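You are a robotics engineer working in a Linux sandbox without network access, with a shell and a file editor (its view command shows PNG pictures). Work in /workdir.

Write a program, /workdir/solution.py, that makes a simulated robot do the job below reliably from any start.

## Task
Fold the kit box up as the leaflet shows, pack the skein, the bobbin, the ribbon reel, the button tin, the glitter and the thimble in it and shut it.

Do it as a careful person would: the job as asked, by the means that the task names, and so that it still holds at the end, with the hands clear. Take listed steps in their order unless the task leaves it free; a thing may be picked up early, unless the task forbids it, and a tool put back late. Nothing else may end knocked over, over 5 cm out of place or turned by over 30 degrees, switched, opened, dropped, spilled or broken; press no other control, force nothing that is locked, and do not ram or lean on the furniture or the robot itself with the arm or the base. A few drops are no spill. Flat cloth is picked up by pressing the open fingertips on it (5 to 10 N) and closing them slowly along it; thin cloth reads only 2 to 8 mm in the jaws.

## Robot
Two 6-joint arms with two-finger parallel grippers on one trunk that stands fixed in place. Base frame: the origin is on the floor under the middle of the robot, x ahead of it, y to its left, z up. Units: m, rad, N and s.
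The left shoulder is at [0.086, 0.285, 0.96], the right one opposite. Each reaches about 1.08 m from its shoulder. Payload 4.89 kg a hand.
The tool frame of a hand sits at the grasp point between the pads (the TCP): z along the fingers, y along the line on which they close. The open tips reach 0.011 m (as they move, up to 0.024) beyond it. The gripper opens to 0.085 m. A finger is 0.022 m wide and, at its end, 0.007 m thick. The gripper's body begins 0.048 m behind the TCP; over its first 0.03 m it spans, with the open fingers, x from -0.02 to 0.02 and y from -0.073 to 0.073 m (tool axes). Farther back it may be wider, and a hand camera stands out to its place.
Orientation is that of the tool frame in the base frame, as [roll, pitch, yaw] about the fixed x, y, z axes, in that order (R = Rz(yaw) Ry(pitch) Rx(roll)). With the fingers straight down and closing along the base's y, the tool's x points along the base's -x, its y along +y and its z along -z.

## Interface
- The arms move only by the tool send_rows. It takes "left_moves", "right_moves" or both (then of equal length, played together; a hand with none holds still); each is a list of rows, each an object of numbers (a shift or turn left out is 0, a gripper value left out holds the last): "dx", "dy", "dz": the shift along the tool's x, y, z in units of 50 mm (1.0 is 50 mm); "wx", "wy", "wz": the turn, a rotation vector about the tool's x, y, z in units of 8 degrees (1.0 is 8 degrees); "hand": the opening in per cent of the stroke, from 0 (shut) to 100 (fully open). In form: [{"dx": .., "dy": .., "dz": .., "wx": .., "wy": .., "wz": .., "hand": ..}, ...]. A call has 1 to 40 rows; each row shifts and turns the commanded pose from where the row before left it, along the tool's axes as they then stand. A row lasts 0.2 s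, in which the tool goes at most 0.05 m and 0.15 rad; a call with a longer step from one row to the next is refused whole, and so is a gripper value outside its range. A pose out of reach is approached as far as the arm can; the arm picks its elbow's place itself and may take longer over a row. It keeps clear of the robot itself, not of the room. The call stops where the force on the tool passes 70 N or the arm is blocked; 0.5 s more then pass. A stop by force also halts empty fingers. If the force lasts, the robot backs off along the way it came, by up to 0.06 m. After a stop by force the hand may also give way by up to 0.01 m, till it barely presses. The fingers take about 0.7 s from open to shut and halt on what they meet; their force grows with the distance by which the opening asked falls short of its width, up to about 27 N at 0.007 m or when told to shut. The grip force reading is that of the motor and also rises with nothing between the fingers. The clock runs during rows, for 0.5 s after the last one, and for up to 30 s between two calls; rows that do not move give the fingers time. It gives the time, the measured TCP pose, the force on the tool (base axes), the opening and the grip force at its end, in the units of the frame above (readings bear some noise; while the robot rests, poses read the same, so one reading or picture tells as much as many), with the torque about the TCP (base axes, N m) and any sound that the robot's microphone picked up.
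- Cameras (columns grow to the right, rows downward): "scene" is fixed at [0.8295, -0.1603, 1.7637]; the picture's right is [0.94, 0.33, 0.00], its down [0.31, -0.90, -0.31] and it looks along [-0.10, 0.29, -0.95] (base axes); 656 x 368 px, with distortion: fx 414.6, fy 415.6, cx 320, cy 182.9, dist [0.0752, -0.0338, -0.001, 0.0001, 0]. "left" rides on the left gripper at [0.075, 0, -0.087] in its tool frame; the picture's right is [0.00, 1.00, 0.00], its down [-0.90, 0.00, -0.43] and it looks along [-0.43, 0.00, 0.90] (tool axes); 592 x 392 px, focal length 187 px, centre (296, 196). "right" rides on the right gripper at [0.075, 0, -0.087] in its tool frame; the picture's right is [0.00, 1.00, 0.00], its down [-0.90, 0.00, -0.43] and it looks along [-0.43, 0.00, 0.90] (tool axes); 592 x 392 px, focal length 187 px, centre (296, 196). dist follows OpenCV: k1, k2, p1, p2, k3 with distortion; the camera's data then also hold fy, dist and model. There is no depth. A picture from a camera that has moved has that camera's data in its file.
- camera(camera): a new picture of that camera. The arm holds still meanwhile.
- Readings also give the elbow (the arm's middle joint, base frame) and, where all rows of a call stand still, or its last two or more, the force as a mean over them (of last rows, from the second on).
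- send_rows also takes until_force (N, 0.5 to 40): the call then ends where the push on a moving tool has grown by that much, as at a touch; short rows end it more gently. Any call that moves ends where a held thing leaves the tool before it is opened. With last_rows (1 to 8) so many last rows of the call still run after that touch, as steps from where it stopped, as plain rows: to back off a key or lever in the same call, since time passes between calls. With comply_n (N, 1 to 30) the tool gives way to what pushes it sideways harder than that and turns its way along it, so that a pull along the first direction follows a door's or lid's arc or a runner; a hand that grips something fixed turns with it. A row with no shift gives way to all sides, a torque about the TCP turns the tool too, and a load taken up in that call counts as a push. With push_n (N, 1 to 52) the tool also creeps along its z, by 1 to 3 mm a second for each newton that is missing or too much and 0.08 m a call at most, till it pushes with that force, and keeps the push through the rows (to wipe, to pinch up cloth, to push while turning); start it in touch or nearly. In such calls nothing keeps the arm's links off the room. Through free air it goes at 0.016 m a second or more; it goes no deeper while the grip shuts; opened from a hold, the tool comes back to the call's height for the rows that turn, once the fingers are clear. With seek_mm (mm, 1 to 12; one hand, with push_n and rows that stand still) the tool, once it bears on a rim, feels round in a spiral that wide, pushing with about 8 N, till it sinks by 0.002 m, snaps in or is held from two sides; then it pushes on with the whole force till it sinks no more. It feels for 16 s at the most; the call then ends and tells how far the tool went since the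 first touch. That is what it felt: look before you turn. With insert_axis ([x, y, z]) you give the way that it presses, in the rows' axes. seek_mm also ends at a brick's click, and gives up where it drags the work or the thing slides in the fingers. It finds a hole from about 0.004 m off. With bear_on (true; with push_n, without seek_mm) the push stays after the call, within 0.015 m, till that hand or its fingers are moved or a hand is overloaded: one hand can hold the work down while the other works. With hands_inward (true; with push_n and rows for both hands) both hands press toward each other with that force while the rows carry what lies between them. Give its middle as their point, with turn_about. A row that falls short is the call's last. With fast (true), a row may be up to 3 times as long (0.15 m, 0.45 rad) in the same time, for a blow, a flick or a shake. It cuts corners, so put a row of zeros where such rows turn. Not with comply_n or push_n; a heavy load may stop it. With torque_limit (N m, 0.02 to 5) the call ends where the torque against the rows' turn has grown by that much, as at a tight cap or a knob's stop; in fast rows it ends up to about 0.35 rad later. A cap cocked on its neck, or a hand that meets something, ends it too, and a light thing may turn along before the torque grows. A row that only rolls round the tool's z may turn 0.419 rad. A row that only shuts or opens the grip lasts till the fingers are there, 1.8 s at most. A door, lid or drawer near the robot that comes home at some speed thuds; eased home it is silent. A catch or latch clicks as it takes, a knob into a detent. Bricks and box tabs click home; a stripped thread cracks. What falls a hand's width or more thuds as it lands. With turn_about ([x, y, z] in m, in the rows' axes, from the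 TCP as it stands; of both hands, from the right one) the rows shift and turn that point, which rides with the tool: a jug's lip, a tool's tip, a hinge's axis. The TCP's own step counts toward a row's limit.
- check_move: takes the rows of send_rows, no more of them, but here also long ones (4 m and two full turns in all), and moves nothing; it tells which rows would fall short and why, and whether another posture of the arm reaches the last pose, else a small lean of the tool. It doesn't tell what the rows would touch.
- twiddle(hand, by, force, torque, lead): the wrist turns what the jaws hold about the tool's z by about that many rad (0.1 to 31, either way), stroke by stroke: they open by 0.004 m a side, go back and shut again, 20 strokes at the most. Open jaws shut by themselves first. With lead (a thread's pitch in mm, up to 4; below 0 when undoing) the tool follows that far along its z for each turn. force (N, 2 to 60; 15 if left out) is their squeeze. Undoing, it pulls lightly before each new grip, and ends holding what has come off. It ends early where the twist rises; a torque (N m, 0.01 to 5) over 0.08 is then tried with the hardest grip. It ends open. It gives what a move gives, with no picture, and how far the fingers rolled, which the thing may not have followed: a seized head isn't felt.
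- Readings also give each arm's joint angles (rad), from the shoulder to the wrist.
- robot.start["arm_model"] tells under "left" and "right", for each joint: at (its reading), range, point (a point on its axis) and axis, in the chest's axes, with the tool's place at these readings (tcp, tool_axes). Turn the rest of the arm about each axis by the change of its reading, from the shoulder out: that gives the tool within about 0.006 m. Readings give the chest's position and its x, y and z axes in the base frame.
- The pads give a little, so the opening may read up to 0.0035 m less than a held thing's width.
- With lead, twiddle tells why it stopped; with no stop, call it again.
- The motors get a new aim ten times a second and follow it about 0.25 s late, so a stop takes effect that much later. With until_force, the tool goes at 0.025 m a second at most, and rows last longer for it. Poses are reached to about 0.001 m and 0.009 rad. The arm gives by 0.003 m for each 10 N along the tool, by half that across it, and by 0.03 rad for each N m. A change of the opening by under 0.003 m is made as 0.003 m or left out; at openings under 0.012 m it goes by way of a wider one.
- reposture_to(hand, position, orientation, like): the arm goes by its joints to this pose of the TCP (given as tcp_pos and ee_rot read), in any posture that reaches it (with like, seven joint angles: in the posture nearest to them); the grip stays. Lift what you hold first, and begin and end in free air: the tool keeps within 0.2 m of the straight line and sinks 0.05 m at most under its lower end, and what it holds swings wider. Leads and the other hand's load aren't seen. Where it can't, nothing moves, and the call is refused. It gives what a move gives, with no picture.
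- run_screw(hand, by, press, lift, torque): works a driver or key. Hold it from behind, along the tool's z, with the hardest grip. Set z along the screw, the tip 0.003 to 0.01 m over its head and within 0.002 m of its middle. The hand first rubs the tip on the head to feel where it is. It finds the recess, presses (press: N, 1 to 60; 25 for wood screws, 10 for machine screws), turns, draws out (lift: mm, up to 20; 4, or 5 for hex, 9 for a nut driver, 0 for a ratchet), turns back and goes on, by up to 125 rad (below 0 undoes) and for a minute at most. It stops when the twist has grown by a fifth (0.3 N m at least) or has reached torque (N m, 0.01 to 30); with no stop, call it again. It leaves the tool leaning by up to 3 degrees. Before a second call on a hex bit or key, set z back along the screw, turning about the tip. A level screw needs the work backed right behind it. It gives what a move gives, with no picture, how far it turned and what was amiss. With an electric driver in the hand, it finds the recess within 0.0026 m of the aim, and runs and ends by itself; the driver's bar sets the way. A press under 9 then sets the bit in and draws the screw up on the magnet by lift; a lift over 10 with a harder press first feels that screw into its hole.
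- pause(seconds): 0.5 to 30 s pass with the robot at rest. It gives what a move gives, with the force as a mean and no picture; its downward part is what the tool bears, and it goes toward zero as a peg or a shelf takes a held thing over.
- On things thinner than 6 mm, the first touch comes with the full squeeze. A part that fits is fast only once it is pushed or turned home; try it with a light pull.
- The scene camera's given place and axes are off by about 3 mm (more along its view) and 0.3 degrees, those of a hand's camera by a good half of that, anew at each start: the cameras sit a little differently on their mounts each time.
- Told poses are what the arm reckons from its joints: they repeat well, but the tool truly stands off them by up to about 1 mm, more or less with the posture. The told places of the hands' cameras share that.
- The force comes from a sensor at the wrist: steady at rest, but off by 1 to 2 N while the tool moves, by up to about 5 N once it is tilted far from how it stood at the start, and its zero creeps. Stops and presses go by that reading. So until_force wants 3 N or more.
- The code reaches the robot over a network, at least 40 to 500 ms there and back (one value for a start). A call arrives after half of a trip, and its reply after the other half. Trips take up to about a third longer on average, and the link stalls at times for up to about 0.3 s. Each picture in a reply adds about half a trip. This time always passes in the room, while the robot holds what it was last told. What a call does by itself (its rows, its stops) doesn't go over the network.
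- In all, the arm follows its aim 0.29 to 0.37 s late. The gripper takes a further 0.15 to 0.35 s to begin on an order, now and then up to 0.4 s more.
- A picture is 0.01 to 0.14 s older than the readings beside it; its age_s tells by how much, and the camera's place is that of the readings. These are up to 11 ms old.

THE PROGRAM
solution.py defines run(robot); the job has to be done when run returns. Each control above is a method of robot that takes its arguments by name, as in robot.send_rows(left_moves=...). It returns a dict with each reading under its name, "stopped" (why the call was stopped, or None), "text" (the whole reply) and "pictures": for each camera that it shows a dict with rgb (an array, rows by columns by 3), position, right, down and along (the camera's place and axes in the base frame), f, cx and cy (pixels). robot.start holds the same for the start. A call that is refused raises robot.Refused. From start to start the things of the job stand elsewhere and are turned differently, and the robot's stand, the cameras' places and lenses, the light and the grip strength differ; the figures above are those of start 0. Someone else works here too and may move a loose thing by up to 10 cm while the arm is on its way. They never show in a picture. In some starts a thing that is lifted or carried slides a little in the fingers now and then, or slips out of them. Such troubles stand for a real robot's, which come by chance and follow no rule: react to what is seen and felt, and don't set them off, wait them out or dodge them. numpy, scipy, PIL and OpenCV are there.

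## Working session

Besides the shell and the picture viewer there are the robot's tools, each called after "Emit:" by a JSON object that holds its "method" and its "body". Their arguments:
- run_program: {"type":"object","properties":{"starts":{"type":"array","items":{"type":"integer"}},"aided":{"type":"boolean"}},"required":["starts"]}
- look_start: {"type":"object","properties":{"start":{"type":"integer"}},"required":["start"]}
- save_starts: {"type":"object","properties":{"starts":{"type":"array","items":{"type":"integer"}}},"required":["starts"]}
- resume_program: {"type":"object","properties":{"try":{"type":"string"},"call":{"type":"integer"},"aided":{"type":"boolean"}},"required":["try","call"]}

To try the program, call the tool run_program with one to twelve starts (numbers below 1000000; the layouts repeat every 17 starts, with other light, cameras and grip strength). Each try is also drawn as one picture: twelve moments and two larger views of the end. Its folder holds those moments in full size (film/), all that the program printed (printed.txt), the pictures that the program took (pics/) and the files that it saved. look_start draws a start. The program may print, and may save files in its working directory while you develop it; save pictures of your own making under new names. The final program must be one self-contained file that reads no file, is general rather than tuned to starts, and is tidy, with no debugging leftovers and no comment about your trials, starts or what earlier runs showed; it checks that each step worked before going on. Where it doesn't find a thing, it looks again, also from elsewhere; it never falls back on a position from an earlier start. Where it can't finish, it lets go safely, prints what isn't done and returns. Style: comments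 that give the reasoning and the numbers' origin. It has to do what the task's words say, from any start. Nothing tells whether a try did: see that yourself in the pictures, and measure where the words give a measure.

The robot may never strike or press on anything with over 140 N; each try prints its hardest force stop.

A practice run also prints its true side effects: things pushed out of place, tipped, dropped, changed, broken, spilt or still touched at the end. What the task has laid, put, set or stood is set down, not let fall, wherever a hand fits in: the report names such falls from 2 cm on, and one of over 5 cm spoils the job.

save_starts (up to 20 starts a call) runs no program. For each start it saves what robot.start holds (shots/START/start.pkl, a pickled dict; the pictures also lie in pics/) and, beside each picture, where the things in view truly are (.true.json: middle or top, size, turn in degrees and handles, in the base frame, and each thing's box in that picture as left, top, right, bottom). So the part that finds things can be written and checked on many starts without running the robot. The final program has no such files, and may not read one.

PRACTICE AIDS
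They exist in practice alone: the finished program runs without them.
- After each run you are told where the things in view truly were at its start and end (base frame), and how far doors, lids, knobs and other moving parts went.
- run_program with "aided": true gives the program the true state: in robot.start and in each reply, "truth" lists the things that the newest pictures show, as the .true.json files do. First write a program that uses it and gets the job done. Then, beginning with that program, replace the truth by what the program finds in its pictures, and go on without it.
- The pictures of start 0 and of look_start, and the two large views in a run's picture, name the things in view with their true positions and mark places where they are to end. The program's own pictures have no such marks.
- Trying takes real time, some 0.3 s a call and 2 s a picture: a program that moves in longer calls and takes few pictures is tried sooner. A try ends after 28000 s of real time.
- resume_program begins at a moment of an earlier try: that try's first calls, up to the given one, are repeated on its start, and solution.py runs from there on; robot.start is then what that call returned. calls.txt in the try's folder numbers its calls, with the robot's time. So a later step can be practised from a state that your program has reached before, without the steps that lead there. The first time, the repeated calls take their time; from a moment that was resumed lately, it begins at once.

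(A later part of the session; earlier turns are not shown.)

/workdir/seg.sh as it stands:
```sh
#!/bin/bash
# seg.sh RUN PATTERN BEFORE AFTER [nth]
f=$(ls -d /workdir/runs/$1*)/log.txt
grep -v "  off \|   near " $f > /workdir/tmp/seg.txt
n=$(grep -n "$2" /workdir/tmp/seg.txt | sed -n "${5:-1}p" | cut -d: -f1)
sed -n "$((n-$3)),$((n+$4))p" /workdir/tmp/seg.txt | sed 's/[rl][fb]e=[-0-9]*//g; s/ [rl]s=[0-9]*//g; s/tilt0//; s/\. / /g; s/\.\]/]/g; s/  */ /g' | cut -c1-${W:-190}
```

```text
truly, at the end (base frame, m): kit box inside top [0.6, 0.098, 0.743], turned 87.0 degrees; kit box wall top middle [0.685, 0.093, 0.792], turned to 92.3 degrees (shut 90.0, open 0.0); kit box lid middle [0.595, 0.099, 0.793], turned to 91.9 degrees (shut 90.0, open 0.0); kit box inner wall middle [0.681, 0.094, 0.767], turned to 86.9 degrees (shut 90.0, open 0.0); kit box front wall middle [0.688, 0.093, 0.767], turned to 89.5 degrees (shut 90.0, open 0.0); kit box right lid wing middle [0.603, 0.185, 0.773], turned to 91.5 degrees (shut 90.0, open 0.0); kit box right side middle [0.607, 0.19, 0.767], turned to 90.2 degrees (shut 90.0, open 0.0); kit box left lid wing middle [0.593, 0.012, 0.773], turned to 89.9 degrees (shut 90.0, open 0.0); kit box left side middle [0.596, 0.007, 0.767], turned to 90.2 degrees (shut 90.0, open 0.0); kit box back wall middle [0.514, 0.103, 0.767], turned to 87.6 degrees (shut 90.0, open 0.0); leaflet middle [0.735, 0.502, 0.873], turned 2.0 degrees
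truly, parts that move: kit box right back ear turns from 90 (shut) to 0 (open) degrees: 0 at the start, -74.1 to 161.6 on the way, 91.2 at the end; kit box right side turns from 90 (shut) to 0 (open) degrees: 0 at the start, 0 to 159.6 on the way, 90.2 at the end; kit box back wall turns from 90 (shut) to 0 (open) degrees: -0 at the start, -0.4 to 90.6 on the way, 87.6 at the end; kit box right lid wing turns from 90 (shut) to 0 (open) degrees: 0 at the start, 0 to 157.4 on the way, 91.5 at the end; kit box right front ear turns from 90 (shut) to 0 (open) degrees: -0 at the start, -74.2 to 157 on the way, 89.6 at the end; kit box lid turns from 90 (shut) to 0 (open) degrees: 0 at the start, -0.6 to 91.9 on the way, 91.9 at the end; kit box left back ear turns from 90 (shut) to 0 (open) degrees: 0 at the start, -74.6 to 161.9 on the way, 91.1 at the end; kit box front wall turns from 90 (shut) to 0 (open) degrees: -0 at the start, -0.1 to 90.9 on the way, 89.5 at the end
The front wall gave trouble: stopped in row 6 (left hand): the force on the tool passed its limit at 73 N (the readings are from after the stop)
The front wall is 29 degrees short
The box is folded, packed and shut.

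start 18: the program ran to its end; ended at 899 s after 425 calls; force stops 0; side effects: none; picture: runs/060_start18/film.png
truly, at the start (base frame, m): kit box middle [0.568, 0.359, 0.741], turned 87.0 degrees; skein middle [0.978, 0.419, 0.756], turned -134.0 degrees; kit box inside top [0.566, 0.359, 0.743], turned 87.0 degrees; bobbin middle [1.035, 0.232, 0.753], turned 42.0 degrees; ribbon reel middle [0.863, 0.223, 0.749], turned 67.0 degrees; button tin middle [0.846, 0.441, 0.75], turned -95.0 degrees; glitter middle [0.883, 0.357, 0.752], turned 25.0 degrees; thimble middle [0.827, 0.341, 0.751], turned -145.0 degrees; kit box right back ear middle [0.463, 0.482, 0.741], turned to 0.0 degrees (shut 90.0, open 0.0); kit box right side middle [0.575, 0.476, 0.741], turned to 0.0 degrees (shut 90.0, open 0.0); kit box back wall middle [0.456, 0.365, 0.741], turned to -0.0 degrees (shut 90.0, open 0.0); kit box right lid wing middle [0.352, 0.479, 0.741], turned to 0.0 degrees (shut 90.0, open 0.0); kit box lid middle [0.349, 0.372, 0.741], turned to 0.0 degrees (shut 90.0, open 0.0); kit box left front ear middle [0.673, 0.235, 0.741], turned to -0.0 degrees (shut 90.0, open 0.0); kit box left side middle [0.56, 0.242, 0.741], turned to 0.0 degrees (shut 90.0, open 0.0); kit box right front ear middle [0.687, 0.469, 0.741], turned to -0.0 degrees (shut 90.0, open 0.0)
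truly, at the end (base frame, m): kit box inside top [0.554, 0.304, 0.743], turned 141.0 degrees; kit box wall top middle [0.608, 0.37, 0.792], turned to 92.1 degrees (shut 90.0, open 0.0); kit box lid middle [0.551, 0.3, 0.791], turned to 93.1 degrees (shut 90.0, open 0.0); kit box inner wall middle [0.605, 0.367, 0.767], turned to 87.1 degrees (shut 90.0, open 0.0); kit box front wall middle [0.61, 0.373, 0.767], turned to 89.4 degrees (shut 90.0, open 0.0); kit box right side middle [0.484, 0.363, 0.767], turned to 89.5 degrees (shut 90.0, open 0.0); kit box left lid wing middle [0.62, 0.247, 0.771], turned to 89.8 degrees (shut 90.0, open 0.0); kit box left side middle [0.626, 0.247, 0.767], turned to 90.0 degrees (shut 90.0, open 0.0); kit box back wall middle [0.5, 0.237, 0.767], turned to 87.8 degrees (shut 90.0, open 0.0); leaflet middle [0.673, 0.726, 0.873], turned 2.0 degrees
truly, parts that move: kit box right back ear turns from 90 (shut) to 0 (open) degrees: 0 at the start, -74.9 to 160.9 on the way, 91.2 at the end; kit box right side turns from 90 (shut) to 0 (open) degrees: 0 at the start, 0 to 159.8 on the way, 89.5 at the end; kit box back wall turns from 90 (shut) to 0 (open) degrees: -0 at the start, -0.2 to 90.5 on the way, 87.8 at the end; kit box right lid wing turns from 90 (shut) to 0 (open) degrees: 0 at the start, 0 to 159.2 on the way, 92.6 at the end; kit box lid turns from 90 (shut) to 0 (open) degrees: 0 at the start, -0.4 to 93.1 on the way, 93.1 at the end; kit box left front ear turns from 90 (shut) to 0 (open) degrees: -0 at the start, -72.3 to 161.2 on the way, 89.6 at the end; kit box left side turns from 90 (shut) to 0 (open) degrees: 0 at the start, 0 to 159 on the way, 90 at the end; kit box right front ear turns from 90 (shut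) to 0 (open) degrees: -0 at the start, -74.9 to 160.8 on the way, 89.6 at the end
The glitter gave trouble: the left jaws hold nothing
The box is folded, packed and shut.

start 19: the program ran to its end; ended at 948 s after 403 calls; force stops 0; side effects: none; picture: runs/060_start19/film.png
truly, at the start (base frame, m): kit box middle [0.621, 0.357, 0.741], turned 99.0 degrees; skein middle [0.895, 0.447, 0.756], turned 60.0 degrees; kit box inside top [0.62, 0.356, 0.743], turned 99.0 degrees; bobbin middle [0.984, 0.354, 0.753], turned -179.0 degrees; ribbon reel middle [1.022, 0.235, 0.749], turned 56.0 degrees; button tin middle [0.899, 0.319, 0.75], turned 69.0 degrees; glitter middle [0.912, 0.226, 0.752], turned -30.0 degrees; thimble middle [0.857, 0.192, 0.751], turned -17.0 degrees; leaflet middle [0.616, 0.684, 0.873], turned 1.0 degrees; kit box right back ear middle [0.492, 0.455, 0.741], turned to 0.0 degrees (shut 90.0, open 0.0); kit box right side middle [0.603, 0.472, 0.741], turned to 0.0 degrees (shut 90.0, open 0.0); kit box right lid wing middle [0.385, 0.427, 0.741], turned to 0.0 degrees (shut 90.0, open 0.0); kit box back wall middle [0.51, 0.339, 0.741], turned to -0.0 degrees (shut 90.0, open 0.0); kit box right front ear middle [0.714, 0.49, 0.741], turned to -0.0 degrees (shut 90.0, open 0.0); kit box lid middle [0.405, 0.322, 0.741], turned to 0.0 degrees (shut 90.0, open 0.0); kit box front wall middle [0.732, 0.374, 0.741], turned to -0.0 degrees (shut 90.0, open 0.0)
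truly, at the end (base frame, m): kit box middle [0.526, 0.305, 0.741], turned 142.0 degrees; kit box inside top [0.525, 0.303, 0.743], turned 142.0 degrees; kit box wall top middle [0.577, 0.37, 0.792], turned to 91.2 degrees (shut 90.0, open 0.0); kit box lid middle [0.522, 0.299, 0.791], turned to 93.0 degrees (shut 90.0, open 0.0); kit box lid flap middle [0.572, 0.364, 0.769], turned to 86.8 degrees (shut 90.0, open 0.0); kit box inner wall middle [0.575, 0.367, 0.767], turned to 88.0 degrees (shut 90.0, open 0.0); kit box front wall middle [0.579, 0.373, 0.767], turned to 89.4 degrees (shut 90.0, open 0.0); kit box right lid wing middle [0.456, 0.354, 0.771], turned to 93.3 degrees (shut 90.0, open 0.0); kit box right side middle [0.454, 0.361, 0.767], turned to 89.6 degrees (shut 90.0, open 0.0); kit box left lid wing middle [0.592, 0.248, 0.771], turned to 89.8 degrees (shut 90.0, open 0.0); kit box left side middle [0.598, 0.248, 0.767], turned to 90.2 degrees (shut 90.0, open 0.0); kit box back wall middle [0.472, 0.236, 0.767], turned to 87.8 degrees (shut 90.0, open 0.0); leaflet middle [0.616, 0.684, 0.873], turned 1.0 degrees
truly, parts that move: kit box right back ear turns from 90 (shut) to 0 (open) degrees: 0 at the start, -73.9 to 160.9 on the way, 91.9 at the end; kit box right side turns from 90 (shut) to 0 (open) degrees: 0 at the start, 0 to 159.5 on the way, 89.6 at the end; kit box right lid wing turns from 90 (shut) to 0 (open) degrees: 0 at the start, 0 to 159.7 on the way, 93.3 at the end; kit box back wall turns from 90 (shut) to 0 (open) degrees: -0 at the start, -0.2 to 90.6 on the way, 87.8 at the end; kit box right front ear turns from 90 (shut) to 0 (open) degrees: -0 at the start, -74 to 159.8 on the way, 89.6 at the end; kit box lid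 turns from 90 (shut) to 0 (open) degrees: 0 at the start, -0.5 to 93 on the way, 93 at the end; kit box front wall turns from 90 (shut) to 0 (open) degrees: -0 at the start, -0.1 to 90.6 on the way, 89.4 at the end; kit box wall top turns from 90 (shut) to 0 (open) degrees: -0 at the start, -0 to 96.4 on the way, 91.2 at the end
The skein gave trouble: stopped in row 1 (left hand): the held thing left the tool
The box is folded, packed and shut.

start 20: the program ran to its end; ended at 842 s after 384 calls; force stops 0; side effects: none; picture: runs/060_start20/film.png
truly, at the start (base frame, m): kit box middle [0.58, 0.221, 0.741], turned 103.0 degrees; skein middle [0.855, 0.314, 0.756], turned 132.0 degrees; kit box inside top [0.578, 0.221, 0.743], turned 103.0 degrees; bobbin middle [1.046, 0.244, 0.753], turned 83.0 degrees; ribbon reel middle [0.992, 0.099, 0.749], turned -137.0 degrees; button tin middle [0.914, 0.121, 0.75], turned 79.0 degrees; glitter middle [0.992, 0.306, 0.752], turned 99.0 degrees; thimble middle [0.935, 0.322, 0.751], turned -94.0 degrees; leaflet middle [0.575, 0.493, 0.873], turned 1.0 degrees; kit box right front ear middle [0.664, 0.36, 0.741], turned to -0.0 degrees (shut 90.0, open 0.0); kit box right side middle [0.554, 0.335, 0.741], turned to 0.0 degrees (shut 90.0, open 0.0); kit box right back ear middle [0.445, 0.311, 0.741], turned to 0.0 degrees (shut 90.0, open 0.0); kit box front wall middle [0.69, 0.246, 0.741], turned to -0.0 degrees (shut 90.0, open 0.0); kit box wall top middle [0.718, 0.252, 0.741], turned to -0.0 degrees (shut 90.0, open 0.0); kit box inner wall middle [0.745, 0.259, 0.741], turned to -0.0 degrees (shut 90.0, open 0.0); kit box left side middle [0.606, 0.107, 0.741], turned to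 0.0 degrees (shut 90.0, open 0.0)
truly, at the end (base frame, m): kit box inside top [0.624, 0.1, 0.743], turned 87.0 degrees; kit box wall top middle [0.709, 0.096, 0.792], turned to 91.1 degrees (shut 90.0, open 0.0); kit box lid middle [0.619, 0.1, 0.792], turned to 92.7 degrees (shut 90.0, open 0.0); kit box inner wall middle [0.705, 0.096, 0.767], turned to 88.1 degrees (shut 90.0, open 0.0); kit box front wall middle [0.713, 0.096, 0.767], turned to 89.4 degrees (shut 90.0, open 0.0); kit box right lid wing middle [0.626, 0.186, 0.772], turned to 93.7 degrees (shut 90.0, open 0.0); kit box right side middle [0.63, 0.191, 0.767], turned to 90.5 degrees (shut 90.0, open 0.0); kit box left lid wing middle [0.618, 0.013, 0.772], turned to 90.1 degrees (shut 90.0, open 0.0); kit box left side middle [0.622, 0.008, 0.767], turned to 90.2 degrees (shut 90.0, open 0.0); kit box back wall middle [0.538, 0.104, 0.767], turned to 87.7 degrees (shut 90.0, open 0.0); leaflet middle [0.575, 0.493, 0.873], turned 1.0 degrees
truly, parts that move: kit box right front ear turns from 90 (shut) to 0 (open) degrees: -0 at the start, -75.5 to 161.2 on the way, 89.6 at the end; kit box right side turns from 90 (shut) to 0 (open) degrees: 0 at the start, 0 to 160 on the way, 90.5 at the end; kit box right back ear turns from 90 (shut) to 0 (open) degrees: 0 at the start, -75.5 to 161.7 on the way, 91.6 at the end; kit box front wall turns from 90 (shut) to 0 (open) degrees: -0 at the start, -0.1 to 90.6 on the way, 89.4 at the end; kit box wall top turns from 90 (shut) to 0 (open) degrees: -0 at the start, -0 to 96.5 on the way, 91.1 at the end; kit box inner wall turns from 90 (shut) to 0 (open) degrees: -0 at the start, -0 to 105 on the way, 88.1 at the end; kit box left side turns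 from 90 (shut) to 0 (open) degrees: 0 at the start, 0 to 159.1 on the way, 90.2 at the end; kit box back wall turns from 90 (shut) to 0 (open) degrees: -0 at the start, -0.1 to 90.6 on the way, 87.7 at the end
The box is folded, packed and shut.

start 21: the program ran to its end; ended at 900 s after 434 calls; force stops 0; side effects: none; picture: runs/060_start21/film.png
truly, at the start (base frame, m): kit box middle [0.645, 0.358, 0.741], turned 86.0 degrees; skein middle [1.033, 0.342, 0.756], turned 78.0 degrees; kit box inside top [0.644, 0.358, 0.743], turned 86.0 degrees; bobbin middle [1.056, 0.167, 0.753], turned 118.0 degrees; ribbon reel middle [1.073, 0.248, 0.749], turned 145.0 degrees; button tin middle [0.944, 0.434, 0.75], turned -89.0 degrees; glitter middle [0.924, 0.313, 0.752], turned 124.0 degrees; thimble middle [0.986, 0.2, 0.751], turned -18.0 degrees; kit box right lid wing middle [0.432, 0.481, 0.741], turned to 0.0 degrees (shut 90.0, open 0.0); kit box lid middle [0.427, 0.374, 0.741], turned to 0.0 degrees (shut 90.0, open 0.0); kit box lid flap middle [0.325, 0.382, 0.741], turned to 0.0 degrees (shut 90.0, open 0.0); kit box back wall middle [0.534, 0.366, 0.741], turned to -0.0 degrees (shut 90.0, open 0.0); kit box right back ear middle [0.543, 0.483, 0.741], turned to 0.0 degrees (shut 90.0, open 0.0); kit box left lid wing middle [0.416, 0.268, 0.741], turned to 0.0 degrees (shut 90.0, open 0.0); kit box left back ear middle [0.525, 0.249, 0.741], turned to 0.0 degrees (shut 90.0, open 0.0); kit box right side middle [0.654, 0.475, 0.741], turned to 0.0 degrees (shut 90.0, open 0.0)
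truly, at the end (base frame, m): kit box inside top [0.525, 0.302, 0.743], turned 142.0 degrees; kit box wall top middle [0.578, 0.369, 0.793], turned to 90.4 degrees (shut 90.0, open 0.0); kit box lid middle [0.521, 0.298, 0.792], turned to 92.3 degrees (shut 90.0, open 0.0); kit box inner wall middle [0.575, 0.366, 0.767], turned to 88.8 degrees (shut 90.0, open 0.0); kit box front wall middle [0.58, 0.371, 0.767], turned to 89.4 degrees (shut 90.0, open 0.0); kit box right lid wing middle [0.455, 0.354, 0.773], turned to 90.6 degrees (shut 90.0, open 0.0); kit box right side middle [0.454, 0.36, 0.767], turned to 89.5 degrees (shut 90.0, open 0.0); kit box left lid wing middle [0.592, 0.246, 0.773], turned to 90.2 degrees (shut 90.0, open 0.0); kit box left side middle [0.598, 0.246, 0.767], turned to 90.1 degrees (shut 90.0, open 0.0); kit box back wall middle [0.471, 0.234, 0.767], turned to 87.6 degrees (shut 90.0, open 0.0); leaflet middle [0.783, 0.642, 0.873], turned 4.0 degrees
truly, parts that move: kit box right lid wing turns from 90 (shut) to 0 (open) degrees: 0 at the start, 0 to 158.4 on the way, 90.6 at the end; kit box lid turns from 90 (shut) to 0 (open) degrees: 0 at the start, -1 to 92.4 on the way, 92.3 at the end; kit box lid flap turns from 90 (shut) to 0 (open) degrees: 0 at the start, 0 to 123.1 on the way, 87.4 at the end; kit box back wall turns from 90 (shut) to 0 (open) degrees: -0 at the start, -0.3 to 90.5 on the way, 87.6 at the end; kit box right back ear turns from 90 (shut) to 0 (open) degrees: 0 at the start, -74.9 to 162 on the way, 90.7 at the end; kit box left lid wing turns from 90 (shut) to 0 (open) degrees: 0 at the start, -1.6 to 155.4 on the way, 90.2 at the end; kit box left back ear turns from 90 (shut) to 0 (open) degrees: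 0 at the start, -72.2 to 160.3 on the way, 90.8 at the end; kit box right side turns from 90 (shut) to 0 (open) degrees: 0 at the start, 0 to 159.8 on the way, 89.5 at the end
The box is folded, packed and shut.

start 22: the program ran to its end; ended at 814 s after 407 calls; force stops 0; side effects: none; picture: runs/060_start22/film.png
truly, at the start (base frame, m): kit box middle [0.651, -0.152, 0.741], turned 53.0 degrees; skein middle [0.952, -0.276, 0.756], turned -167.0 degrees; kit box inside top [0.649, -0.151, 0.743], turned 53.0 degrees; bobbin middle [0.868, -0.49, 0.753], turned 145.0 degrees; ribbon reel middle [0.824, -0.382, 0.749], turned -2.0 degrees; button tin middle [0.912, -0.537, 0.75], turned -153.0 degrees; glitter middle [0.934, -0.405, 0.752], turned -156.0 degrees; thimble middle [0.804, -0.539, 0.751], turned 51.0 degrees; kit box back wall middle [0.561, -0.085, 0.741], turned to -0.0 degrees (shut 90.0, open 0.0); kit box lid middle [0.476, -0.02, 0.741], turned to 0.0 degrees (shut 90.0, open 0.0); kit box right back ear middle [0.632, 0.009, 0.741], turned to 0.0 degrees (shut 90.0, open 0.0); kit box right lid wing middle [0.537, 0.067, 0.741], turned to 0.0 degrees (shut 90.0, open 0.0); kit box left back ear middle [0.491, -0.178, 0.741], turned to 0.0 degrees (shut 90.0, open 0.0); kit box left lid wing middle [0.409, -0.103, 0.741], turned to 0.0 degrees (shut 90.0, open 0.0); kit box right side middle [0.721, -0.058, 0.741], turned to 0.0 degrees (shut 90.0, open 0.0); kit box lid flap middle [0.394, 0.042, 0.741], turned to 0.0 degrees (shut 90.0, open 0.0)
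truly, at the end (base frame, m): kit box inside top [0.625, -0.086, 0.743], turned 62.0 degrees; kit box wall top middle [0.7, -0.127, 0.792], turned to 93.1 degrees (shut 90.0, open 0.0); kit box lid middle [0.62, -0.084, 0.792], turned to 92.5 degrees (shut 90.0, open 0.0); kit box lid flap middle [0.693, -0.123, 0.771], turned to 87.2 degrees (shut 90.0, open 0.0); kit box inner wall middle [0.697, -0.125, 0.767], turned to 86.1 degrees (shut 90.0, open 0.0); kit box front wall middle [0.703, -0.128, 0.767], turned to 89.5 degrees (shut 90.0, open 0.0); kit box right side middle [0.67, -0.007, 0.767], turned to 90.4 degrees (shut 90.0, open 0.0); kit box left lid wing middle [0.582, -0.162, 0.772], turned to 89.8 degrees (shut 90.0, open 0.0); kit box left side middle [0.583, -0.168, 0.767], turned to 90.3 degrees (shut 90.0, open 0.0); kit box back wall middle [0.549, -0.046, 0.767], turned to 87.7 degrees (shut 90.0, open 0.0); leaflet middle [0.895, 0.031, 0.873], turned -51.0 degrees
truly, parts that move: kit box back wall turns from 90 (shut) to 0 (open) degrees: -0 at the start, -0.1 to 90.5 on the way, 87.7 at the end; kit box lid turns from 90 (shut) to 0 (open) degrees: 0 at the start, -0.5 to 92.5 on the way, 92.5 at the end; kit box right back ear turns from 90 (shut) to 0 (open) degrees: 0 at the start, -75.5 to 160.3 on the way, 91.3 at the end; kit box right lid wing turns from 90 (shut) to 0 (open) degrees: 0 at the start, 0 to 159 on the way, 92.3 at the end; kit box left back ear turns from 90 (shut) to 0 (open) degrees: 0 at the start, -73.1 to 163.3 on the way, 91.1 at the end; kit box left lid wing turns from 90 (shut) to 0 (open) degrees: 0 at the start, 0 to 158.4 on the way, 89.8 at the end; kit box right side turns from 90 (shut) to 0 (open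) degrees: 0 at the start, 0 to 160.1 on the way, 90.4 at the end; kit box lid flap turns from 90 (shut) to 0 (open) degrees: 0 at the start, 0 to 125.2 on the way, 87.2 at the end
The ribbon reel gave trouble: the right jaws hold nothing
The box is folded, packed and shut.
```

```bash
cd /workdir && echo "--- 32"; ./seg.sh 060_start32 "met nothing" 14 2; echo "--- 17"; ./seg.sh 060_start17 "passed its limit" 22 8
```

```text
--- 32
355 pic left true@[-2.2 -0.2] -0.5 fw=90 wt=92 iw=87
 locate 2 True ['318/360'] est@[594.2 148.8 738.9] -0.8 fw=90 wt=90 iw=90 bw=35 flap=71 rw=90 lw=93 | true@[-1.2 -0.8] -0.2 fw=90 wt=92 iw=87
===== count the contents call 355
 begin 3.4 lower_lid ['left', 1] least 80 (array([ 83., -29., 62]), [-0.41, 0.58, -0.71])
356 t723 L[-318.3 51.8 219.8] F[ 1 -1 0] w0.0 
357 t728 R[129.1 -29.5 107.1] F[-0 -0 1] w0.0 
358 pic left true@[-1.2 -0.8] -0.2 fw=90 wt=92 iw=87 flap=71 lw=93
359 pic right true@[-1.2 -0.8] -0.2 fw=90 wt=92 iw=87 flap=71 lw=93
 locate 2 True ['530/737'] est@[591.8 148.1 738.9] -0.9 fw=90 wt=90 iw=90 bw=38 lid=-2 flap=70 rw=92 lw=93 | true@[ 1.2 -0 ] -0.1 fw=90 wt=92 iw=87 flap=71 lw=93
 begin 3.4 lower_lid ['left', 1] least 80 (array([ 85., -28., 62]), [-0.41, 0.58, -0.71])
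360 t730 R[ 87 -28.4 67.1] F[ 0 -0 0] w0.0 
361 t732 R[ 87 -28.4 53.1] F[1 0 0] w0.0 
362 t733 R[ 87.3 -28.3 47.9] F[ 1 -0 1] w0.0 
363 t734 R[ 87.8 -28.4 46.9] F[1 0 2] w0.0 
PRINT The lid gave trouble: the right hand met nothing where it was to push
364 t735 L[-316.1 51.7 249.5] F[-1 1 -0] w0.0 
365 t739 R[127.4 -85.5 248.8] F[-0 0 -0] w0.0 
--- 17
 locate 2 True ['301/387'] est@[582.4 101 739.9] -0.1 | true@[-1.4 -2 ] 0.1 
 begin 5.1 raise_front ['left', -1] least 17 (array([-120., -36., 7]), [0.19, 0.32, -0.93])
136 t296 R[-122 -36.4 13 ] F[-0 0 0] w0.0 
137 t297 R[-121.2 -36.3 6.8] F[-6 -4 29] w0.0 
138 t298 L[209.5 6.5 80.1] F[ 0 0 -0] w0.0 r[-121.2 -36.3 6.8] F[-6 -4 29] w0.0 
139 t300 L[209.2 6.8 5.5] F[-0 -0 0] w0.0 r[-121.2 -36.2 6.8] F[-6 -4 29] w0.0 
140 t302 L[209.6 6.7 -0.1] F[-1 1 7] w0.0 r[-121.2 -36.2 6.8] F[-5 -4 28] w0.0 
141 t303 L[205.4 6.8 0 ] F[1 0 1] w0.0 r[-121.1 -36.2 6.8] F[-5 -4 28] w0.0 
142 t305 L[202.1 9.1 2.3] F[19 2 0] w0.0 r[-122.2 -35.9 6.5] F[-8 -4 30] w0.0 
143 t308 L[176.8 8.5 43.8] F[8 2 7] w0.0 r[-122.3 -35.9 6.6] F[-7 -4 29] w0.0 
144 t310 L[206 6.3 28.9] F[-0 -0 1] w0.0 r[-122.3 -35.9 6.5] F[-8 -4 30] w0.0 
145 t317 L[161.1 7 54.6] F[-0 -0 0] w0.0 r[-122.1 -35.8 6.6] F[-7 -3 29] w0.0 
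146 t320 L[95.9 7.4 66.9] F[2 0 2] w0.0 r[-122 -35.7 6.6] F[-7 -3 29] w0.0 
147 t322 L[83.3 7.5 57.6] F[-0 2 11] w0.0 r[-122 -35.7 6.6] F[-6 -3 28] w0.0 
148 t323 L[83.3 7.6 55.4] F[-0 3 17] w0.0 r[-121.9 -35.7 6.6] F[-6 -3 29] w0.0 
149 t324 L[83.3 7.6 55.1] F[-2 3 21] w0.0 r[-121.9 -35.7 6.6] F[-6 -3 28] w0.0 
150 t328 l[83.2 7.4 54.8] F[-2 3 20] w0.0 r[-121.8 -35.7 6.6] F[-6 -3 29] w0.0 
151 t330 L[49 7.2 50.6] F[1 0 2] w0.0 r[-121.8 -35.7 6.6] F[-6 -3 29] w0.0 
152 t332 R[-121.7 -36 77.4] F[ 0 -0 -1] w0.0 
153 t337 R[ 95.6 -86.6 97.4] F[-0 -0 0] w0.0 
154 t339 R[101.7 -8.6 72.6] F[ 0 0 -0] w0.0 
155 t341 l[48.8 7.2 52.3] F[-1 1 5] w0.0 R[99.2 -8.7 55.6] F[10 1 33] w0.0 
156 t343 L[48.9 3.8 40.4] F[-4 0 10] w0.0 r[100.4 -9.8 61.5] F[ 0 -2 5] w0.0 STOP stopped in row 6 (left hand): the force on the tool passed its limit at 73 ['stopped in row 6 (left hand): t
PRINT The front wall gave trouble: stopped in row 6 (left hand): the force on the tool passed its limit at 73 N (the readings are from after the stop)
157 t346 l[48.7 3.9 40.1] F[-3 1 9] w0.0 R[ 96.7 -46.8 123 ] F[ 0 0 -1] w0.0 
158 t348 L[ -0.8 1.8 121.4] F[1 0 0] w0.0 
159 pic left true@[ 5.6 -1 ] 0.1 fw=48 wt=49 iw=49
160 pic right true@[ 5.6 -1 ] 0.1 fw=48 wt=49 iw=49
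 locate 2 True ['323/377', '3/4'] est@[588.9 101.8 739.9] -0.1 fw=51 wt=51 iw=45 | true@[-0.9 -1.8] 0.1 fw=48 wt=49 iw=49
PRINT The front wall is 29 degrees short
 begin 2.1 catch_front ['right', -1] least 64 (array([-35., 0., 7]), [0.37, -0.0, -0.93])
```

```bash
cd /workdir && echo "--- 28"; ./seg.sh 060_start28 "PRINT The skein" 16 10;  echo "--- 19"; ./seg.sh 060_start19 "PRINT The skein" 14 8; echo "--- 27"; ./seg.sh 060_start27 "PRINT The button" 9 10
```

```text
--- 28
265 pic left true@[0.3 0.9] -0.1 fw=90 wt=92 iw=88 lw=91
266 pic right true@[0.3 0.9] -0.1 fw=90 wt=92 iw=88 lw=91
 locate 2 True ['266/319', '25/27'] est@[645.1 303.4 739.5] -29.8 fw=90 wt=90 iw=90 bw=35 lid=1 flap=70 rw=89 lw=92 | true@[0.5 1 ] -0.2 fw=90 wt=92 iw=88 lw=91
===== fold the back wall call 266
 begin 2.3 fetch ['left', 'skein', '', ''] least 54 
267 t652 L[197.3 162.2 78.5] F[-0 0 -0] w60.8 
268 t656 R[ 161.5 -373.3 314 ] F[ 1 -0 -0] w0.0 
269 pic left true@[0.5 1 ] -0.2 fw=90 wt=92 iw=88
 begin 2.3 fetch ['left', 'skein', '', ''] least 54 
270 t658 L[195.3 160.9 79.3] F[0 0 0] w60.8 
271 t660 L[195.4 160.6 45.8] F[ 0 -0 0] w60.8 
272 t663 L[195.5 161 3.5] F[-0 -0 0] w60.8 
273 t664 L[195.5 161 3.8] F[-0 -0 0] w32.0 
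274 t666 L[195.5 161 4 ] F[-0 -0 0] w29.6 g2 
275 t668 L[195.3 160.8 4 ] F[-0 -1 0] w27.2 g5 
276 t670 L[195.4 160.8 4.2] F[-1 -1 2] w25.6 g8 STOP stopped in row 1 (left hand): the held thing left the tool; the commanded p ['stopped in row 1 (left hand): the held thing left the tool;
PRINT The skein gave trouble: stopped in row 1 (left hand): the held thing left the tool
277 t672 
278 t674 L[195.4 160.7 75.6] F[-0 -0 -1] w25.2 g7 
 TRUE skein [894 345 827] inbox [195.3 159.8 87.5] yaw 113.0 tilt 0
279 pic left true@[0.5 1 ] -0.2 fw=90 wt=92 iw=88
280 pic right true@[0.5 1 ] -0.2 fw=90 wt=92 iw=88
 locate 2 True ['137/157'] est@[644.5 304.3 739.5] -29.7 fw=90 wt=90 iw=90 bw=36 lid=1 flap=70 rw=89 lw=92 | true@[1.4 0.5] -0.3 fw=90 wt=92 iw=88
 begin 0.4 deliver ['left', ''] least 76 
281 t681 L[-2.2 31.7 68.4] F[-0 -0 0] w25.2 g7 
 TRUE skein [659 332 820] inbox [-1.2 31.3 80.5] yaw 60.0 tilt 0
282 pic left true@[1.4 0.5] -0.3 fw=90 wt=92 iw=88 bw=36
--- 19
===== fold the back wall call 243
 begin 1.9 fetch ['left', 'skein', '', ''] least 54 
244 t603 L[272 224.8 78.1] F[-0 -1 -0] w61.2 
245 t605 R[-162.9 -329.4 315 ] F[ 0 -1 -1] w42.0 
246 pic left true@[0.6 0.5] -0.1 fw=89 wt=91 iw=88 rw=90
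 begin 1.9 fetch ['left', 'skein', '', ''] least 54 
247 t608 L[271.4 223.5 78.2] F[ 0 -0 -0] w61.2 
248 t610 L[271 223.3 45.4] F[-0 0 0] w61.2 
249 t613 L[271.4 223.5 3.5] F[-1 0 0] w61.2 
250 t615 L[271.3 223.5 3.7] F[-1 0 1] w32.8 
251 t617 L[270.8 223.4 2.4] F[-0 0 0] w30.4 g3 STOP stopped in row 1 (left hand): the held thing left the tool; the commanded p ['stopped in row 1 (left hand): the held thing left the tool; 
252 t618 L[270.2 224.5 3.8] F[-0 1 -1] w30.0 g2 
253 t620 L[270.3 224.3 4 ] F[-0 1 -1] w26.0 g6 
254 t623 L[270.3 224.3 4.1] F[-1 0 -0] w24.4 g12 STOP stopped in row 1 (left hand): the held thing left the tool; the commanded p ['stopped in row 1 (left hand): the held thing left the tool
PRINT The skein gave trouble: stopped in row 1 (left hand): the held thing left the tool
255 t625 
256 t627 L[270.3 224.1 74.7] F[-0 0 -1] w24.8 g7 
 TRUE skein [895 448 827] inbox [271 225.8 87.2] yaw 60.0 tilt 0
257 pic left true@[0.6 0.5] -0.1 fw=89 wt=91 iw=88 rw=90
258 pic right true@[0.6 0.5] -0.1 fw=89 wt=91 iw=88 rw=90
 locate 2 True ['337/375'] est@[620.6 227.5 739.8] -0.9 fw=90 wt=90 iw=90 bw=34 flap=73 rw=90 lw=94 | true@[ 0.4 -0.5] -0.1 fw=89 wt=91 iw=88 rw=90
 begin 0.4 deliver ['left', ''] least 76 
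259 t635 L[-2.4 33.2 68.2] F[-0 0 -1] w24.8 g7 
--- 27
 begin 1.1 fetch ['right', 'button tin', '', ''] least 21 
308 t589 R[ 267.6 -370 43.6] F[ 0 -0 1] w68.0 
309 t591 R[ 267.9 -369.8 1.5] F[-0 -0 0] w68.0 
310 t593 R[ 267.9 -369.8 1.7] F[-0 -0 0] w41.6 g20 
311 pic left true@[ 0.6 -2.3] -0.1 bw=35 lid=-2 flap=71 lw=90
312 pic right true@[ 0.6 -2.3] -0.1 bw=35 lid=-2 flap=71 lw=90
 locate 2 True ['272/316'] est@[ 691.5 -137.4 739.6] -10.1 fw=90 wt=90 iw=90 bw=32 lid=2 flap=70 rw=90 lw=89 | true@[-0.8 1.3] 0.1 bw=35 lid=-2 flap=71 lw=90
 begin 0.7 deliver ['right', ''] least 21 
313 t596 R[ 234.1 -313.8 19.5] F[0 0 1] w39.6 STOP stopped in row 6 (right hand): the held thing left the tool; the commanded ['stopped in row 6 (right hand): the held thing left the tool; t
PRINT The button tin gave trouble: stopped in row 6 (right hand): the held thing left the tool
314 t597 
315 t598 R[ 234.2 -314.2 74.9] F[-0 -0 1] w39.6 
 begin 0.1 look_from ['right', ''] least 46 
316 t600 R[ 282.4 -305.9 159.7] F[0 0 1] w85.0 
 TRUE button tin [ 876 -514 750] inbox [ 247.9 -338.2 10.4] yaw -62.0 tilt 0
317 pic right true@[-0.8 1.3] 0.1 wt=91 lid=-2 flap=71 lw=90
 begin 0.1 look_from ['right', ''] least 41 
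318 t604 R[ 277.8 -295.5 139.8] F[-1 -1 -1] w85.0 
319 pic right true@[-0.8 1.3] 0.1 wt=91 lid=-2 flap=71 lw=90
 found button tin [ 877.2 -512.6] tip 0 yaw 0 inbox [ 248.8 -336.7] err 2
```

```bash
cd /workdir && for n in 2 3 4; do ./seg.sh 060_start32 "met nothing" 8 0 $n | cut -c1-230; done; ./seg.sh 060_start32 "met nothing" 0 6 | grep pic; for f in runs/05[468]*/log.txt runs/060*/log.txt; do grep -v "  off " $f | grep -A3 "begin.*lower_lid" | tail -4 | awk -v f=${f:5:11} 'NR==1{printf "%s %s ",f,substr($0,index($0,"array")+6)} NR>1{printf "| %s ",substr($0,index($0,"[")-1,42)} END{print ""}' | sed 's/  */ /g; s/\. / /g' | cut -c1-200; done
```

```text
382 pic right true@[-0.4 -0.6] -0.3 fw=90 wt=91 iw=88 flap=71 lw=93
 locate 2 True ['510/733'] est@[582.3 150.9 738.9] -1.4 fw=90 wt=90 iw=90 bw=35 flap=68 rw=90 lw=95 | true@[ 1.8 -1.9] -0.6 fw=90 wt=91 iw=88 flap=71 lw=93
 begin 2.7 lower_lid ['left', 1] least 78 (array([ 85., -30., 62]), [-0.4, 0.58, -0.71])
383 t775 R[ 86.8 -30.5 67.8] F[ 1 -0 -0] w0.0 
384 t776 R[ 87.5 -30.7 59.2] F[-2 -2 12] w0.0 
385 t777 R[ 86.7 -31 51.6] F[1 0 2] w0.0 
386 t778 R[ 87.4 -31.2 46 ] F[1 0 1] w0.0 
387 t780 R[ 87.4 -31.2 46.1] F[1 0 1] w0.0 
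PRINT The lid gave trouble: the right hand met nothing where it was to push
405 pic left true@[-0.9 -0.5] -0.1 fw=90 wt=91 iw=88 flap=71 lw=93
406 pic right true@[-0.9 -0.5] -0.1 fw=90 wt=91 iw=88 flap=71 lw=93
 locate 2 True ['532/735'] est@[572.4 151.8 738.9] -2.6 fw=90 wt=90 iw=90 bw=34 lid=1 flap=68 rw=90 lw=94 | true@[ 1.7 -1.7] -0.4 fw=90 wt=91 iw=88 flap=71 lw=93
 begin 2.9 lower_lid ['left', 1] least 78 (array([ 85., -30., 62]), [-0.4, 0.58, -0.71])
407 t820 R[ 87 -31 66.7] F[-0 0 -0] w0.0 
408 t821 R[ 87.1 -30.7 53.5] F[ 0 1 -1] w0.0 
409 t822 R[ 87.5 -30.8 47.5] F[ 1 -0 2] w0.0 
410 t823 R[ 87.7 -30.7 45.4] F[ 1 -0 1] w0.0 
PRINT The lid gave trouble: the right hand met nothing where it was to push
430 pic left true@[-0.9 -0.7] -0.1 fw=90 wt=91 iw=88 flap=71 lw=93
431 pic right true@[-0.9 -0.7] -0.1 fw=90 wt=91 iw=88 flap=71 lw=93
 locate 2 True ['512/734'] est@[562.7 153.1 738.9] -3.5 fw=90 wt=90 iw=90 bw=34 flap=68 rw=90 lw=94 | true@[ 1.5 -2 ] -0.5 fw=90 wt=91 iw=88 flap=71 lw=93
 begin 3.2 lower_lid ['left', 1] least 79 (array([ 85., -30., 62]), [-0.4, 0.58, -0.71])
432 t866 R[ 87.1 -30.9 67.2] F[ 0 0 -0] w0.0 
433 t868 R[ 87.3 -30.8 52.3] F[ 1 -0 0] w0.0 
434 t869 R[ 86.5 -31.2 46.6] F[ 1 1 -0] w0.0 
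435 t870 R[ 87.1 -31.5 45.6] F[2 1 2] w0.0 
PRINT The lid gave trouble: the right hand met nothing where it was to push
054_start2/ [83., 28., 62.]), [-0.4, -0.58, -0.71]) | L[80.5 28.1 67.7] F[ 1 1 -0.] w0 | L[82.2 28 62.1] F[-2 1 26.] w0 | L[81.6 28 62.3] F[-2 0 17.] w0 
054_start3/ [ 84., -31., 62.]), [-0.4, 0.58, -0.71]) | R[ 82.9 -30.9 68.2] F[1 1 0.] w0 | R[ 83.7 -31 61.1] F[-2 -0 17.] w0 | L[-317.6 50 220.2] F[-1 -0 0.] w0 
054_start5/ [ 84., -29., 62.]), [-0.41, 0.58, -0.71]) | R[ 85.4 -28.1 69.5] F[ 0 -1 -0.] w0 | R[ 85.8 -28.3 60.5] F[-1 -1 13.] w0 | R[ 85.9 -28.3 60.2] F[-1 -1 18.] w0 

056_start0/ [ 86., -29., 62.]), [-0.4, 0.58, -0.71]) | R[ 85.8 -28.4 68.4] F[-0 1 0.] w0 | R[ 86.6 -28.2 61.1] F[-3 -0 16.] w0 | L[-318 48.9 220.7] F[0 0 0.] w0 r[ 
056_start1/ [84., 32., 62.]), [-0.4, -0.58, -0.71]) | L[84.3 33.2 67.6] F[0 0 0.] w0 | L[85.1 33 60.4] F[-1 1 20.] w0 | l[85.2 33 60.4] F[-1 1 19.] w0 R[-317 
056_start4/ [81., 29., 60.]), [-0.43, -0.25, -0.87]) | L[81.8 29.9 66.2] F[0 1 0.] w0 | L[82.8 29.8 57.6] F[-1 1 17.] w0 | l[82.8 29.8 57.5] F[-1 1 17.] w0 R[-318 


056_start8/ [ 82., -32., 62.]), [-0.61, 0.35, -0.71]) | R[ 82.6 -32.3 67.9] F[ 0 1 -0.] w0 | R[ 83.7 -32.1 60 ] F[-0 -2 11.] w0 | R[ 83.8 -32 59.8] F[-1 -5 17.] w0 
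058_start10 [ 82., -32., 62.]), [-0.4, 0.58, -0.71]) | R[ 82.1 -31.4 68.5] F[ 1 -1 -0.] w0 | R[ 83 -31 60.] F[-1 -2 14.] w0 | R[ 83.1 -30.9 59.9] F[-0 -3 17.] w0 
058_start11 [79., 31., 60.]), [-0.43, -0.25, -0.87]) | L[79 31 66.] F[0 0 0.] w0 | L[80.5 31 58.4] F[-2 1 20.] w0 | l[80.6 31 58.4] F[-2 1 20.] w0 R[-318 
058_start12 [84., 33., 62.]), [-0.4, -0.58, -0.71]) | L[83.4 32.3 68.2] F[ 0 1 -0.] w0 | L[84.3 31.8 61.8] F[-2 2 22.] w0 | L[84.2 31.7 61.8] F[-2 1 18.] w0 
058_start13 [ 84., -32., 62.]), [-0.4, 0.58, -0.71]) | R[ 84.6 -32.5 68 ] F[-0 0 -0.] w0 | R[ 85 -32.5 60 ] F[-1 -1 14.] w0 | R[ 85 -32.5 59.9] F[ 0 -1 15.] w0 
058_start14 [83., 31., 62.]), [-0.4, -0.58, -0.71]) | L[84.8 31.7 68.9] F[1 0 0.] w0 | L[85.5 31.4 60 ] F[-1 0 17.] w0 | l[85.5 31.5 60 ] F[-1 0 17.] w0 R[-317 

058_start16 [79., 28., 60.]), [-0.43, -0.25, -0.87]) | L[79.5 27.4 66.3] F[ 1 -0 1.] w0 | L[80.7 27.7 57.7] F[-1 -0 12.] w0 | L[80.8 27.7 57.5] F[-2 1 17.] w0 

058_start7/ [ 85., -30., 62.]), [-0.4, 0.58, -0.71]) | R[ 84.9 -29.8 68.3] F[ 0 -0 1.] w0 | R[ 85.1 -29.9 60.8] F[-2 -3 19.] w0 | L[-318.2 49 221.8] F[-0 0 -0.] w0 
058_start9/ [79., 30., 60.]), [-0.43, -0.25, -0.87]) | L[78.6 29.3 66.8] F[ 0 -1 1.] w0 | L[79.3 29.1 57.9] F[-3 1 17.] w0 | l[79.4 29.1 57.9] F[-2 1 17.] w0 R[-317 
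060_start17 [ 84., -31., 62.]), [-0.4, 0.58, -0.71]) | R[ 84.6 -30.1 69.3] F[ 1 -0 -0.] w0.0 | R[ 85.3 -30 60.3] F[-2 -1 14.] w0.0 | R[ 85.5 -30.1 60.2] F[-1 1 16.] w0.0 
060_start18 [83., 29., 62.]), [-0.41, -0.58, -0.71]) | L[84.1 29 68.9] F[ 0 -0 1.] w0.0 | L[84.4 28.9 61.1] F[-2 -1 21.] w0.0 | l[84.5 29 61.1] F[-2 -1 20.] w0.0 R[-3 
060_start19 [83., 31., 62.]), [-0.4, -0.58, -0.71]) | L[80.7 30.8 67.6] F[ 1 0 -1.] w0.0 | L[81.7 30.7 61.3] F[-2 -0 25.] w0.0 | L[81.2 30.7 61.4] F[-2 -1 19.] w0.0 
060_start20 [ 84., -30., 62.]), [-0.4, 0.58, -0.71]) | R[ 85.3 -30.2 67.5] F[ 1 -0 -0.] w0.0 | R[ 85.4 -30.3 60 ] F[-2 -1 14.] w0.0 | R[ 85.4 -30.2 59.8] F[-1 -1 17.] w0.0 
060_start21 [79., 30., 60.]), [-0.43, -0.25, -0.87]) | L[78.7 29.9 65.8] F[1 0 0.] w0.0 | L[79.7 29.7 59.1] F[-1 2 21.] w0.0 | L[79.5 29.6 59.1] F[-1 1 18.] w0.0 
060_start22 [ 84., -27., 62.]), [-0.41, 0.58, -0.71]) | R[ 83.9 -27.4 68.4] F[0 0 0.] w0.0 | R[ 85.2 -27.3 60.8] F[-2 -2 17.] w0.0 | L[-317.2 50.4 218.5] F[-0 0 -0.] w0 
060_start23 [ 84., -29., 62.]), [-0.41, 0.58, -0.71]) | R[ 84.5 -27.4 68.2] F[-0 -0 -0.] w0.0 | R[ 85.4 -27.3 61 ] F[-2 -1 16.] w0.0 | L[-316.9 50.5 220.9] F[ 0 0 -0.] w0 
060_start27 [ 82., -32., 62.]), [-0.4, 0.58, -0.71]) | R[ 82.6 -31.2 69.2] F[0 0 0.] w0.0 | R[ 83.1 -30.7 60.3] F[-1 -1 14.] w0.0 | R[ 83.5 -30.7 60.1] F[-2 -1 17.] w0.0 
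060_start28 [80., 26., 60.]), [-0.43, -0.25, -0.87]) | L[79.8 26.6 64.9] F[1 0 0.] w0.0 | L[81.2 26.5 58.9] F[-2 1 21.] w0.0 | L[81.2 26.5 58.9] F[-2 2 20.] w0.0 
060_start30 [ 83., -32., 62.]), [-0.4, 0.58, -0.71]) | R[ 83.6 -32.2 67.8] F[ 1 -0 0.] w0.0 | R[ 84.4 -32.3 61.1] F[-1 -1 20.] w0.0 | L[-316.9 50.3 218.8] F[ 0 -0 0.] w0 
060_start32 [ 85., -30., 62.]), [-0.4, 0.58, -0.71]) | R[ 87.1 -30.9 67.2] F[ 0 0 -0.] w0.0 | R[ 87.3 -30.8 52.3] F[ 1 -0 0.] w0.0 | R[ 86.5 -31.2 46.6] F[ 1 1 -0.] w0.0 
060_start33 [80., 30., 60.]), [-0.43, -0.25, -0.87]) | L[79.3 30.4 66.1] F[ 0 -0 0.] w0.0 | L[79.9 30.5 59.1] F[-2 2 20.] w0.0 | l[80 30.6 59.1] F[-2 1 20.] w0.0 R[-3 
```

```bash
cd /workdir && grep -n "^13[3-5] \|^159\|^160\|locate" runs/060_start17/log.txt | sed -n '1,200p' | grep -A3 "^[0-9]*:13[45] \|:159" | cut -c1-260; sed -n '/^153 /,/^158 /p' runs/060_start17/log.txt | cut -c1-400; cat t_front.py; python t_front.py 060 | cut -c1-220; ls runs/060_start17/pics | sed -n '30,60p' | tr '\n' ' '
```

```text
233:134   pic left true@[-1.1 -0.5] 0.1 tilt0 rs=89 rbe=93 lbe=93
234:135   pic right true@[-1.1 -0.5] 0.1 tilt0 rs=89 rbe=93 lbe=93
235:    locate 2 True ['301/387'] est@[582.4 101.  739.9] -0.1 rs=89 rfe=93 rbe=91 ls=90 lfe=92 lbe=92 | true@[-1.4 -2. ] 0.1 tilt0 rs=89 rbe=93 lbe=93
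265:159   pic left true@[ 5.6 -1. ] 0.1 tilt0 rs=90 rfe=89 rbe=93 ls=90 lbe=93 fw=48 wt=49 iw=49
266:160   pic right true@[ 5.6 -1. ] 0.1 tilt0 rs=90 rfe=89 rbe=93 ls=90 lbe=93 fw=48 wt=49 iw=49
267:    locate 2 True ['323/377', '3/4'] est@[588.9 101.8 739.9] -0.1 rs=90 rfe=92 rbe=92 ls=90 lfe=90 lbe=92 fw=51 wt=51 iw=45 | true@[-0.9 -1.8] 0.1 tilt0 rs=90 rfe=89 rbe=93 ls=90 lbe=93 fw=48 wt=49 iw=49
280:    locate 2 True ['214/245'] est@[589.  101.6 739.9] 0.2 rs=90 rfe=92 rbe=92 ls=90 lfe=90 lbe=92 fw=51 wt=50 iw=45 | true@[-1.  -1.6] -0.2 tilt0 rs=90 rbe=93 ls=90 lbe=93 fw=48 wt=49 iw=49
153 t337 R[ 95.6 -86.6  97.4] F[-0. -0.  0.] w0.0  
    off r [-1.9 -0.5  0.2] [-0.  -0.2 -0.3]
154 t339 R[101.7  -8.6  72.6] F[ 0.  0. -0.] w0.0  
155 t341 l[48.8  7.2 52.3] F[-1.  1.  5.] w0.0 R[99.2 -8.7 55.6] F[10.  1. 33.] w0.0  
156 t343 L[48.9  3.8 40.4] F[-4.  0. 10.] w0.0 r[100.4  -9.8  61.5] F[ 0. -2.  5.] w0.0 STOP stopped in row 6 (left hand): the force on the tool passed its limit at 73  ['stopped in row 6 (left hand): the force on the tool passed its limit at 73 N (the readings are from after the stop); the commanded pose is now the measured one']
PRINT The front wall gave trouble: stopped in row 6 (left hand): the force on the tool passed its limit at 73 N (the readings are from after the stop)
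157 t346 l[48.7  3.9 40.1] F[-3.  1.  9.] w0.0 R[ 96.7 -46.8 123. ] F[ 0.  0. -1.] w0.0  
158 t348 L[ -0.8   1.8 121.4] F[1. 0. 0.] w0.0  
import re,glob,sys
for f in sorted(glob.glob('runs/%s*/log.txt'%sys.argv[1])):
    L=[l.rstrip() for l in open(f) if '  off ' not in l and ' near ' not in l]
    def P(l):
        return [([float(x) for x in m[2].split()],[float(x) for x in m[3].split()]) for m in re.finditer(r' ([LR])\[([^\]]*)\] F\[([^\]]*)\]',l)]
    on=False; out=[]
    for i,l in enumerate(L):
        if l.startswith('    begin') and ('raise_front' in l or 'catch_front' in l) and not on: on=True; out=[l[14:40]]; fm=0
        if not on: continue
        for p,F in P(l):
            if 78<p[0]<88 and 52<p[2]<64 and abs(p[1])<12 and not any('iron' in o for o in out[-1:]) and not any('hold' in o for o in out): out.append('iron %.0f,%.1f F%.0f'%(p[0],p[2],F[2]))
            if 90<p[0]<102 and 44<p[2]<53 and not any('hold' in o for o in out): out.append('hold %.0f,%.1f F%.0f,%.0f'%(p[0],p[2],F[0],F[2]))
            if p[2]<20 and 55<p[0]<90: fm=max(fm,-F[0])
        if 'click' in l: out.append('click*%d'%l.count('click'))
        if 'PRINT' in l: out.append(l[6:60])
        if 'locate' in l and len(out)>1:
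            out.append('Fmax %.0f'%fm); out.append(l.split('|')[1]); print(f[5:16],' '.join(re.sub(r'[rl][fb]e=[-0-9]*| [rl]s=[0-9]*|tilt0','',o) for o in out)); on=False
060_start17 raise_front ['left', -1] l iron 83,57.6 F11 The front wall gave trouble: stopped in row 6 (left ha Fmax 0  true@[-0.9 -1.8] 0.1     fw=48 wt=49 iw=49
060_start17 catch_front ['right', -1]  hold 94,51.4 F19,24 click*2 Fmax 27  true@[-1.1 -2.3] 0.2     fw=90 wt=93 iw=86
060_start18 raise_front ['left', -1] l iron 82,57.1 F13 hold 98,52.5 F5,27 click*2 Fmax 21  true@[ 0.  -1.6] 0.3     fw=90 wt=92 iw=87
060_start19 raise_front ['left', -1] l iron 83,57.7 F11 hold 98,51.3 F23,22 click*2 Fmax 24  true@[-0.9 -0.8] -0.4     fw=90 wt=91 iw=88
060_start20 raise_front ['left', -1] l iron 84,57.9 F14 hold 97,52.1 F24,22 click*2 Fmax 24  true@[-1.1 -1.6] -0.1     fw=89 wt=91 iw=88
060_start21 raise_front ['left', -1] l iron 83,57.6 F14 hold 97,52.7 F21,24 click*2 Fmax 26  true@[-0.5 -0.8] -0.3     fw=89 wt=90 iw=89
060_start22 raise_front ['right', 1] l iron 83,57.8 F12 click*2 Fmax 28  true@[-1.1  1.2] -0.1     fw=90 wt=93 iw=86
060_start23 raise_front ['left', -1] l iron 83,57.6 F13 hold 97,52.5 F22,28 click*2 Fmax 22  true@[ 0.  -0.8] 0.1     fw=90 wt=92 iw=87
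060_start27 raise_front ['right', 1] l iron 84,57.8 F13 hold 97,52.6 F22,24 click*2 Fmax 23  true@[-1.8 -0.6] -0.1     fw=90 wt=91 iw=88
060_start28 raise_front ['left', -1] l iron 84,57.7 F12 click*2 iron 88,54.5 F26 Fmax 31  true@[-0.7 -1.8] -0.3     fw=90 wt=92 iw=87
060_start30 raise_front ['right', 1] l iron 82,57.8 F14 click*2 Fmax 32  true@[-1.4 -0.3] 0.3     fw=90 wt=93 iw=86
060_start32 raise_front ['left', -1] l iron 84,57.4 F12 click*2 Fmax 28  true@[-0.8 -1.1] -0.4     fw=90 wt=92 iw=87
060_start33 raise_front ['left', -1] l iron 82,56.9 F11 click*2 iron 88,54.5 F28 Fmax 36  true@[-0.4 -1.3] -0.3     fw=90 wt=92 iw=87
057_right.png 060_left.json 060_left.png 061_right.json 061_right.png 069_left.json 069_left.png 070_right.json 070_right.png 074_left.json 074_left.png 075_right.json 075_right.png 092_left.json 092_left.png 093_right.json 093_right.png 096_left.json 096_left.png 097_right.json 097_right.png 108_left.json 108_left.png 109_right.json 109_right.png 111_right.json 111_right.png 117_left.json 117_left.png 118_right.json 118_right.png 
```

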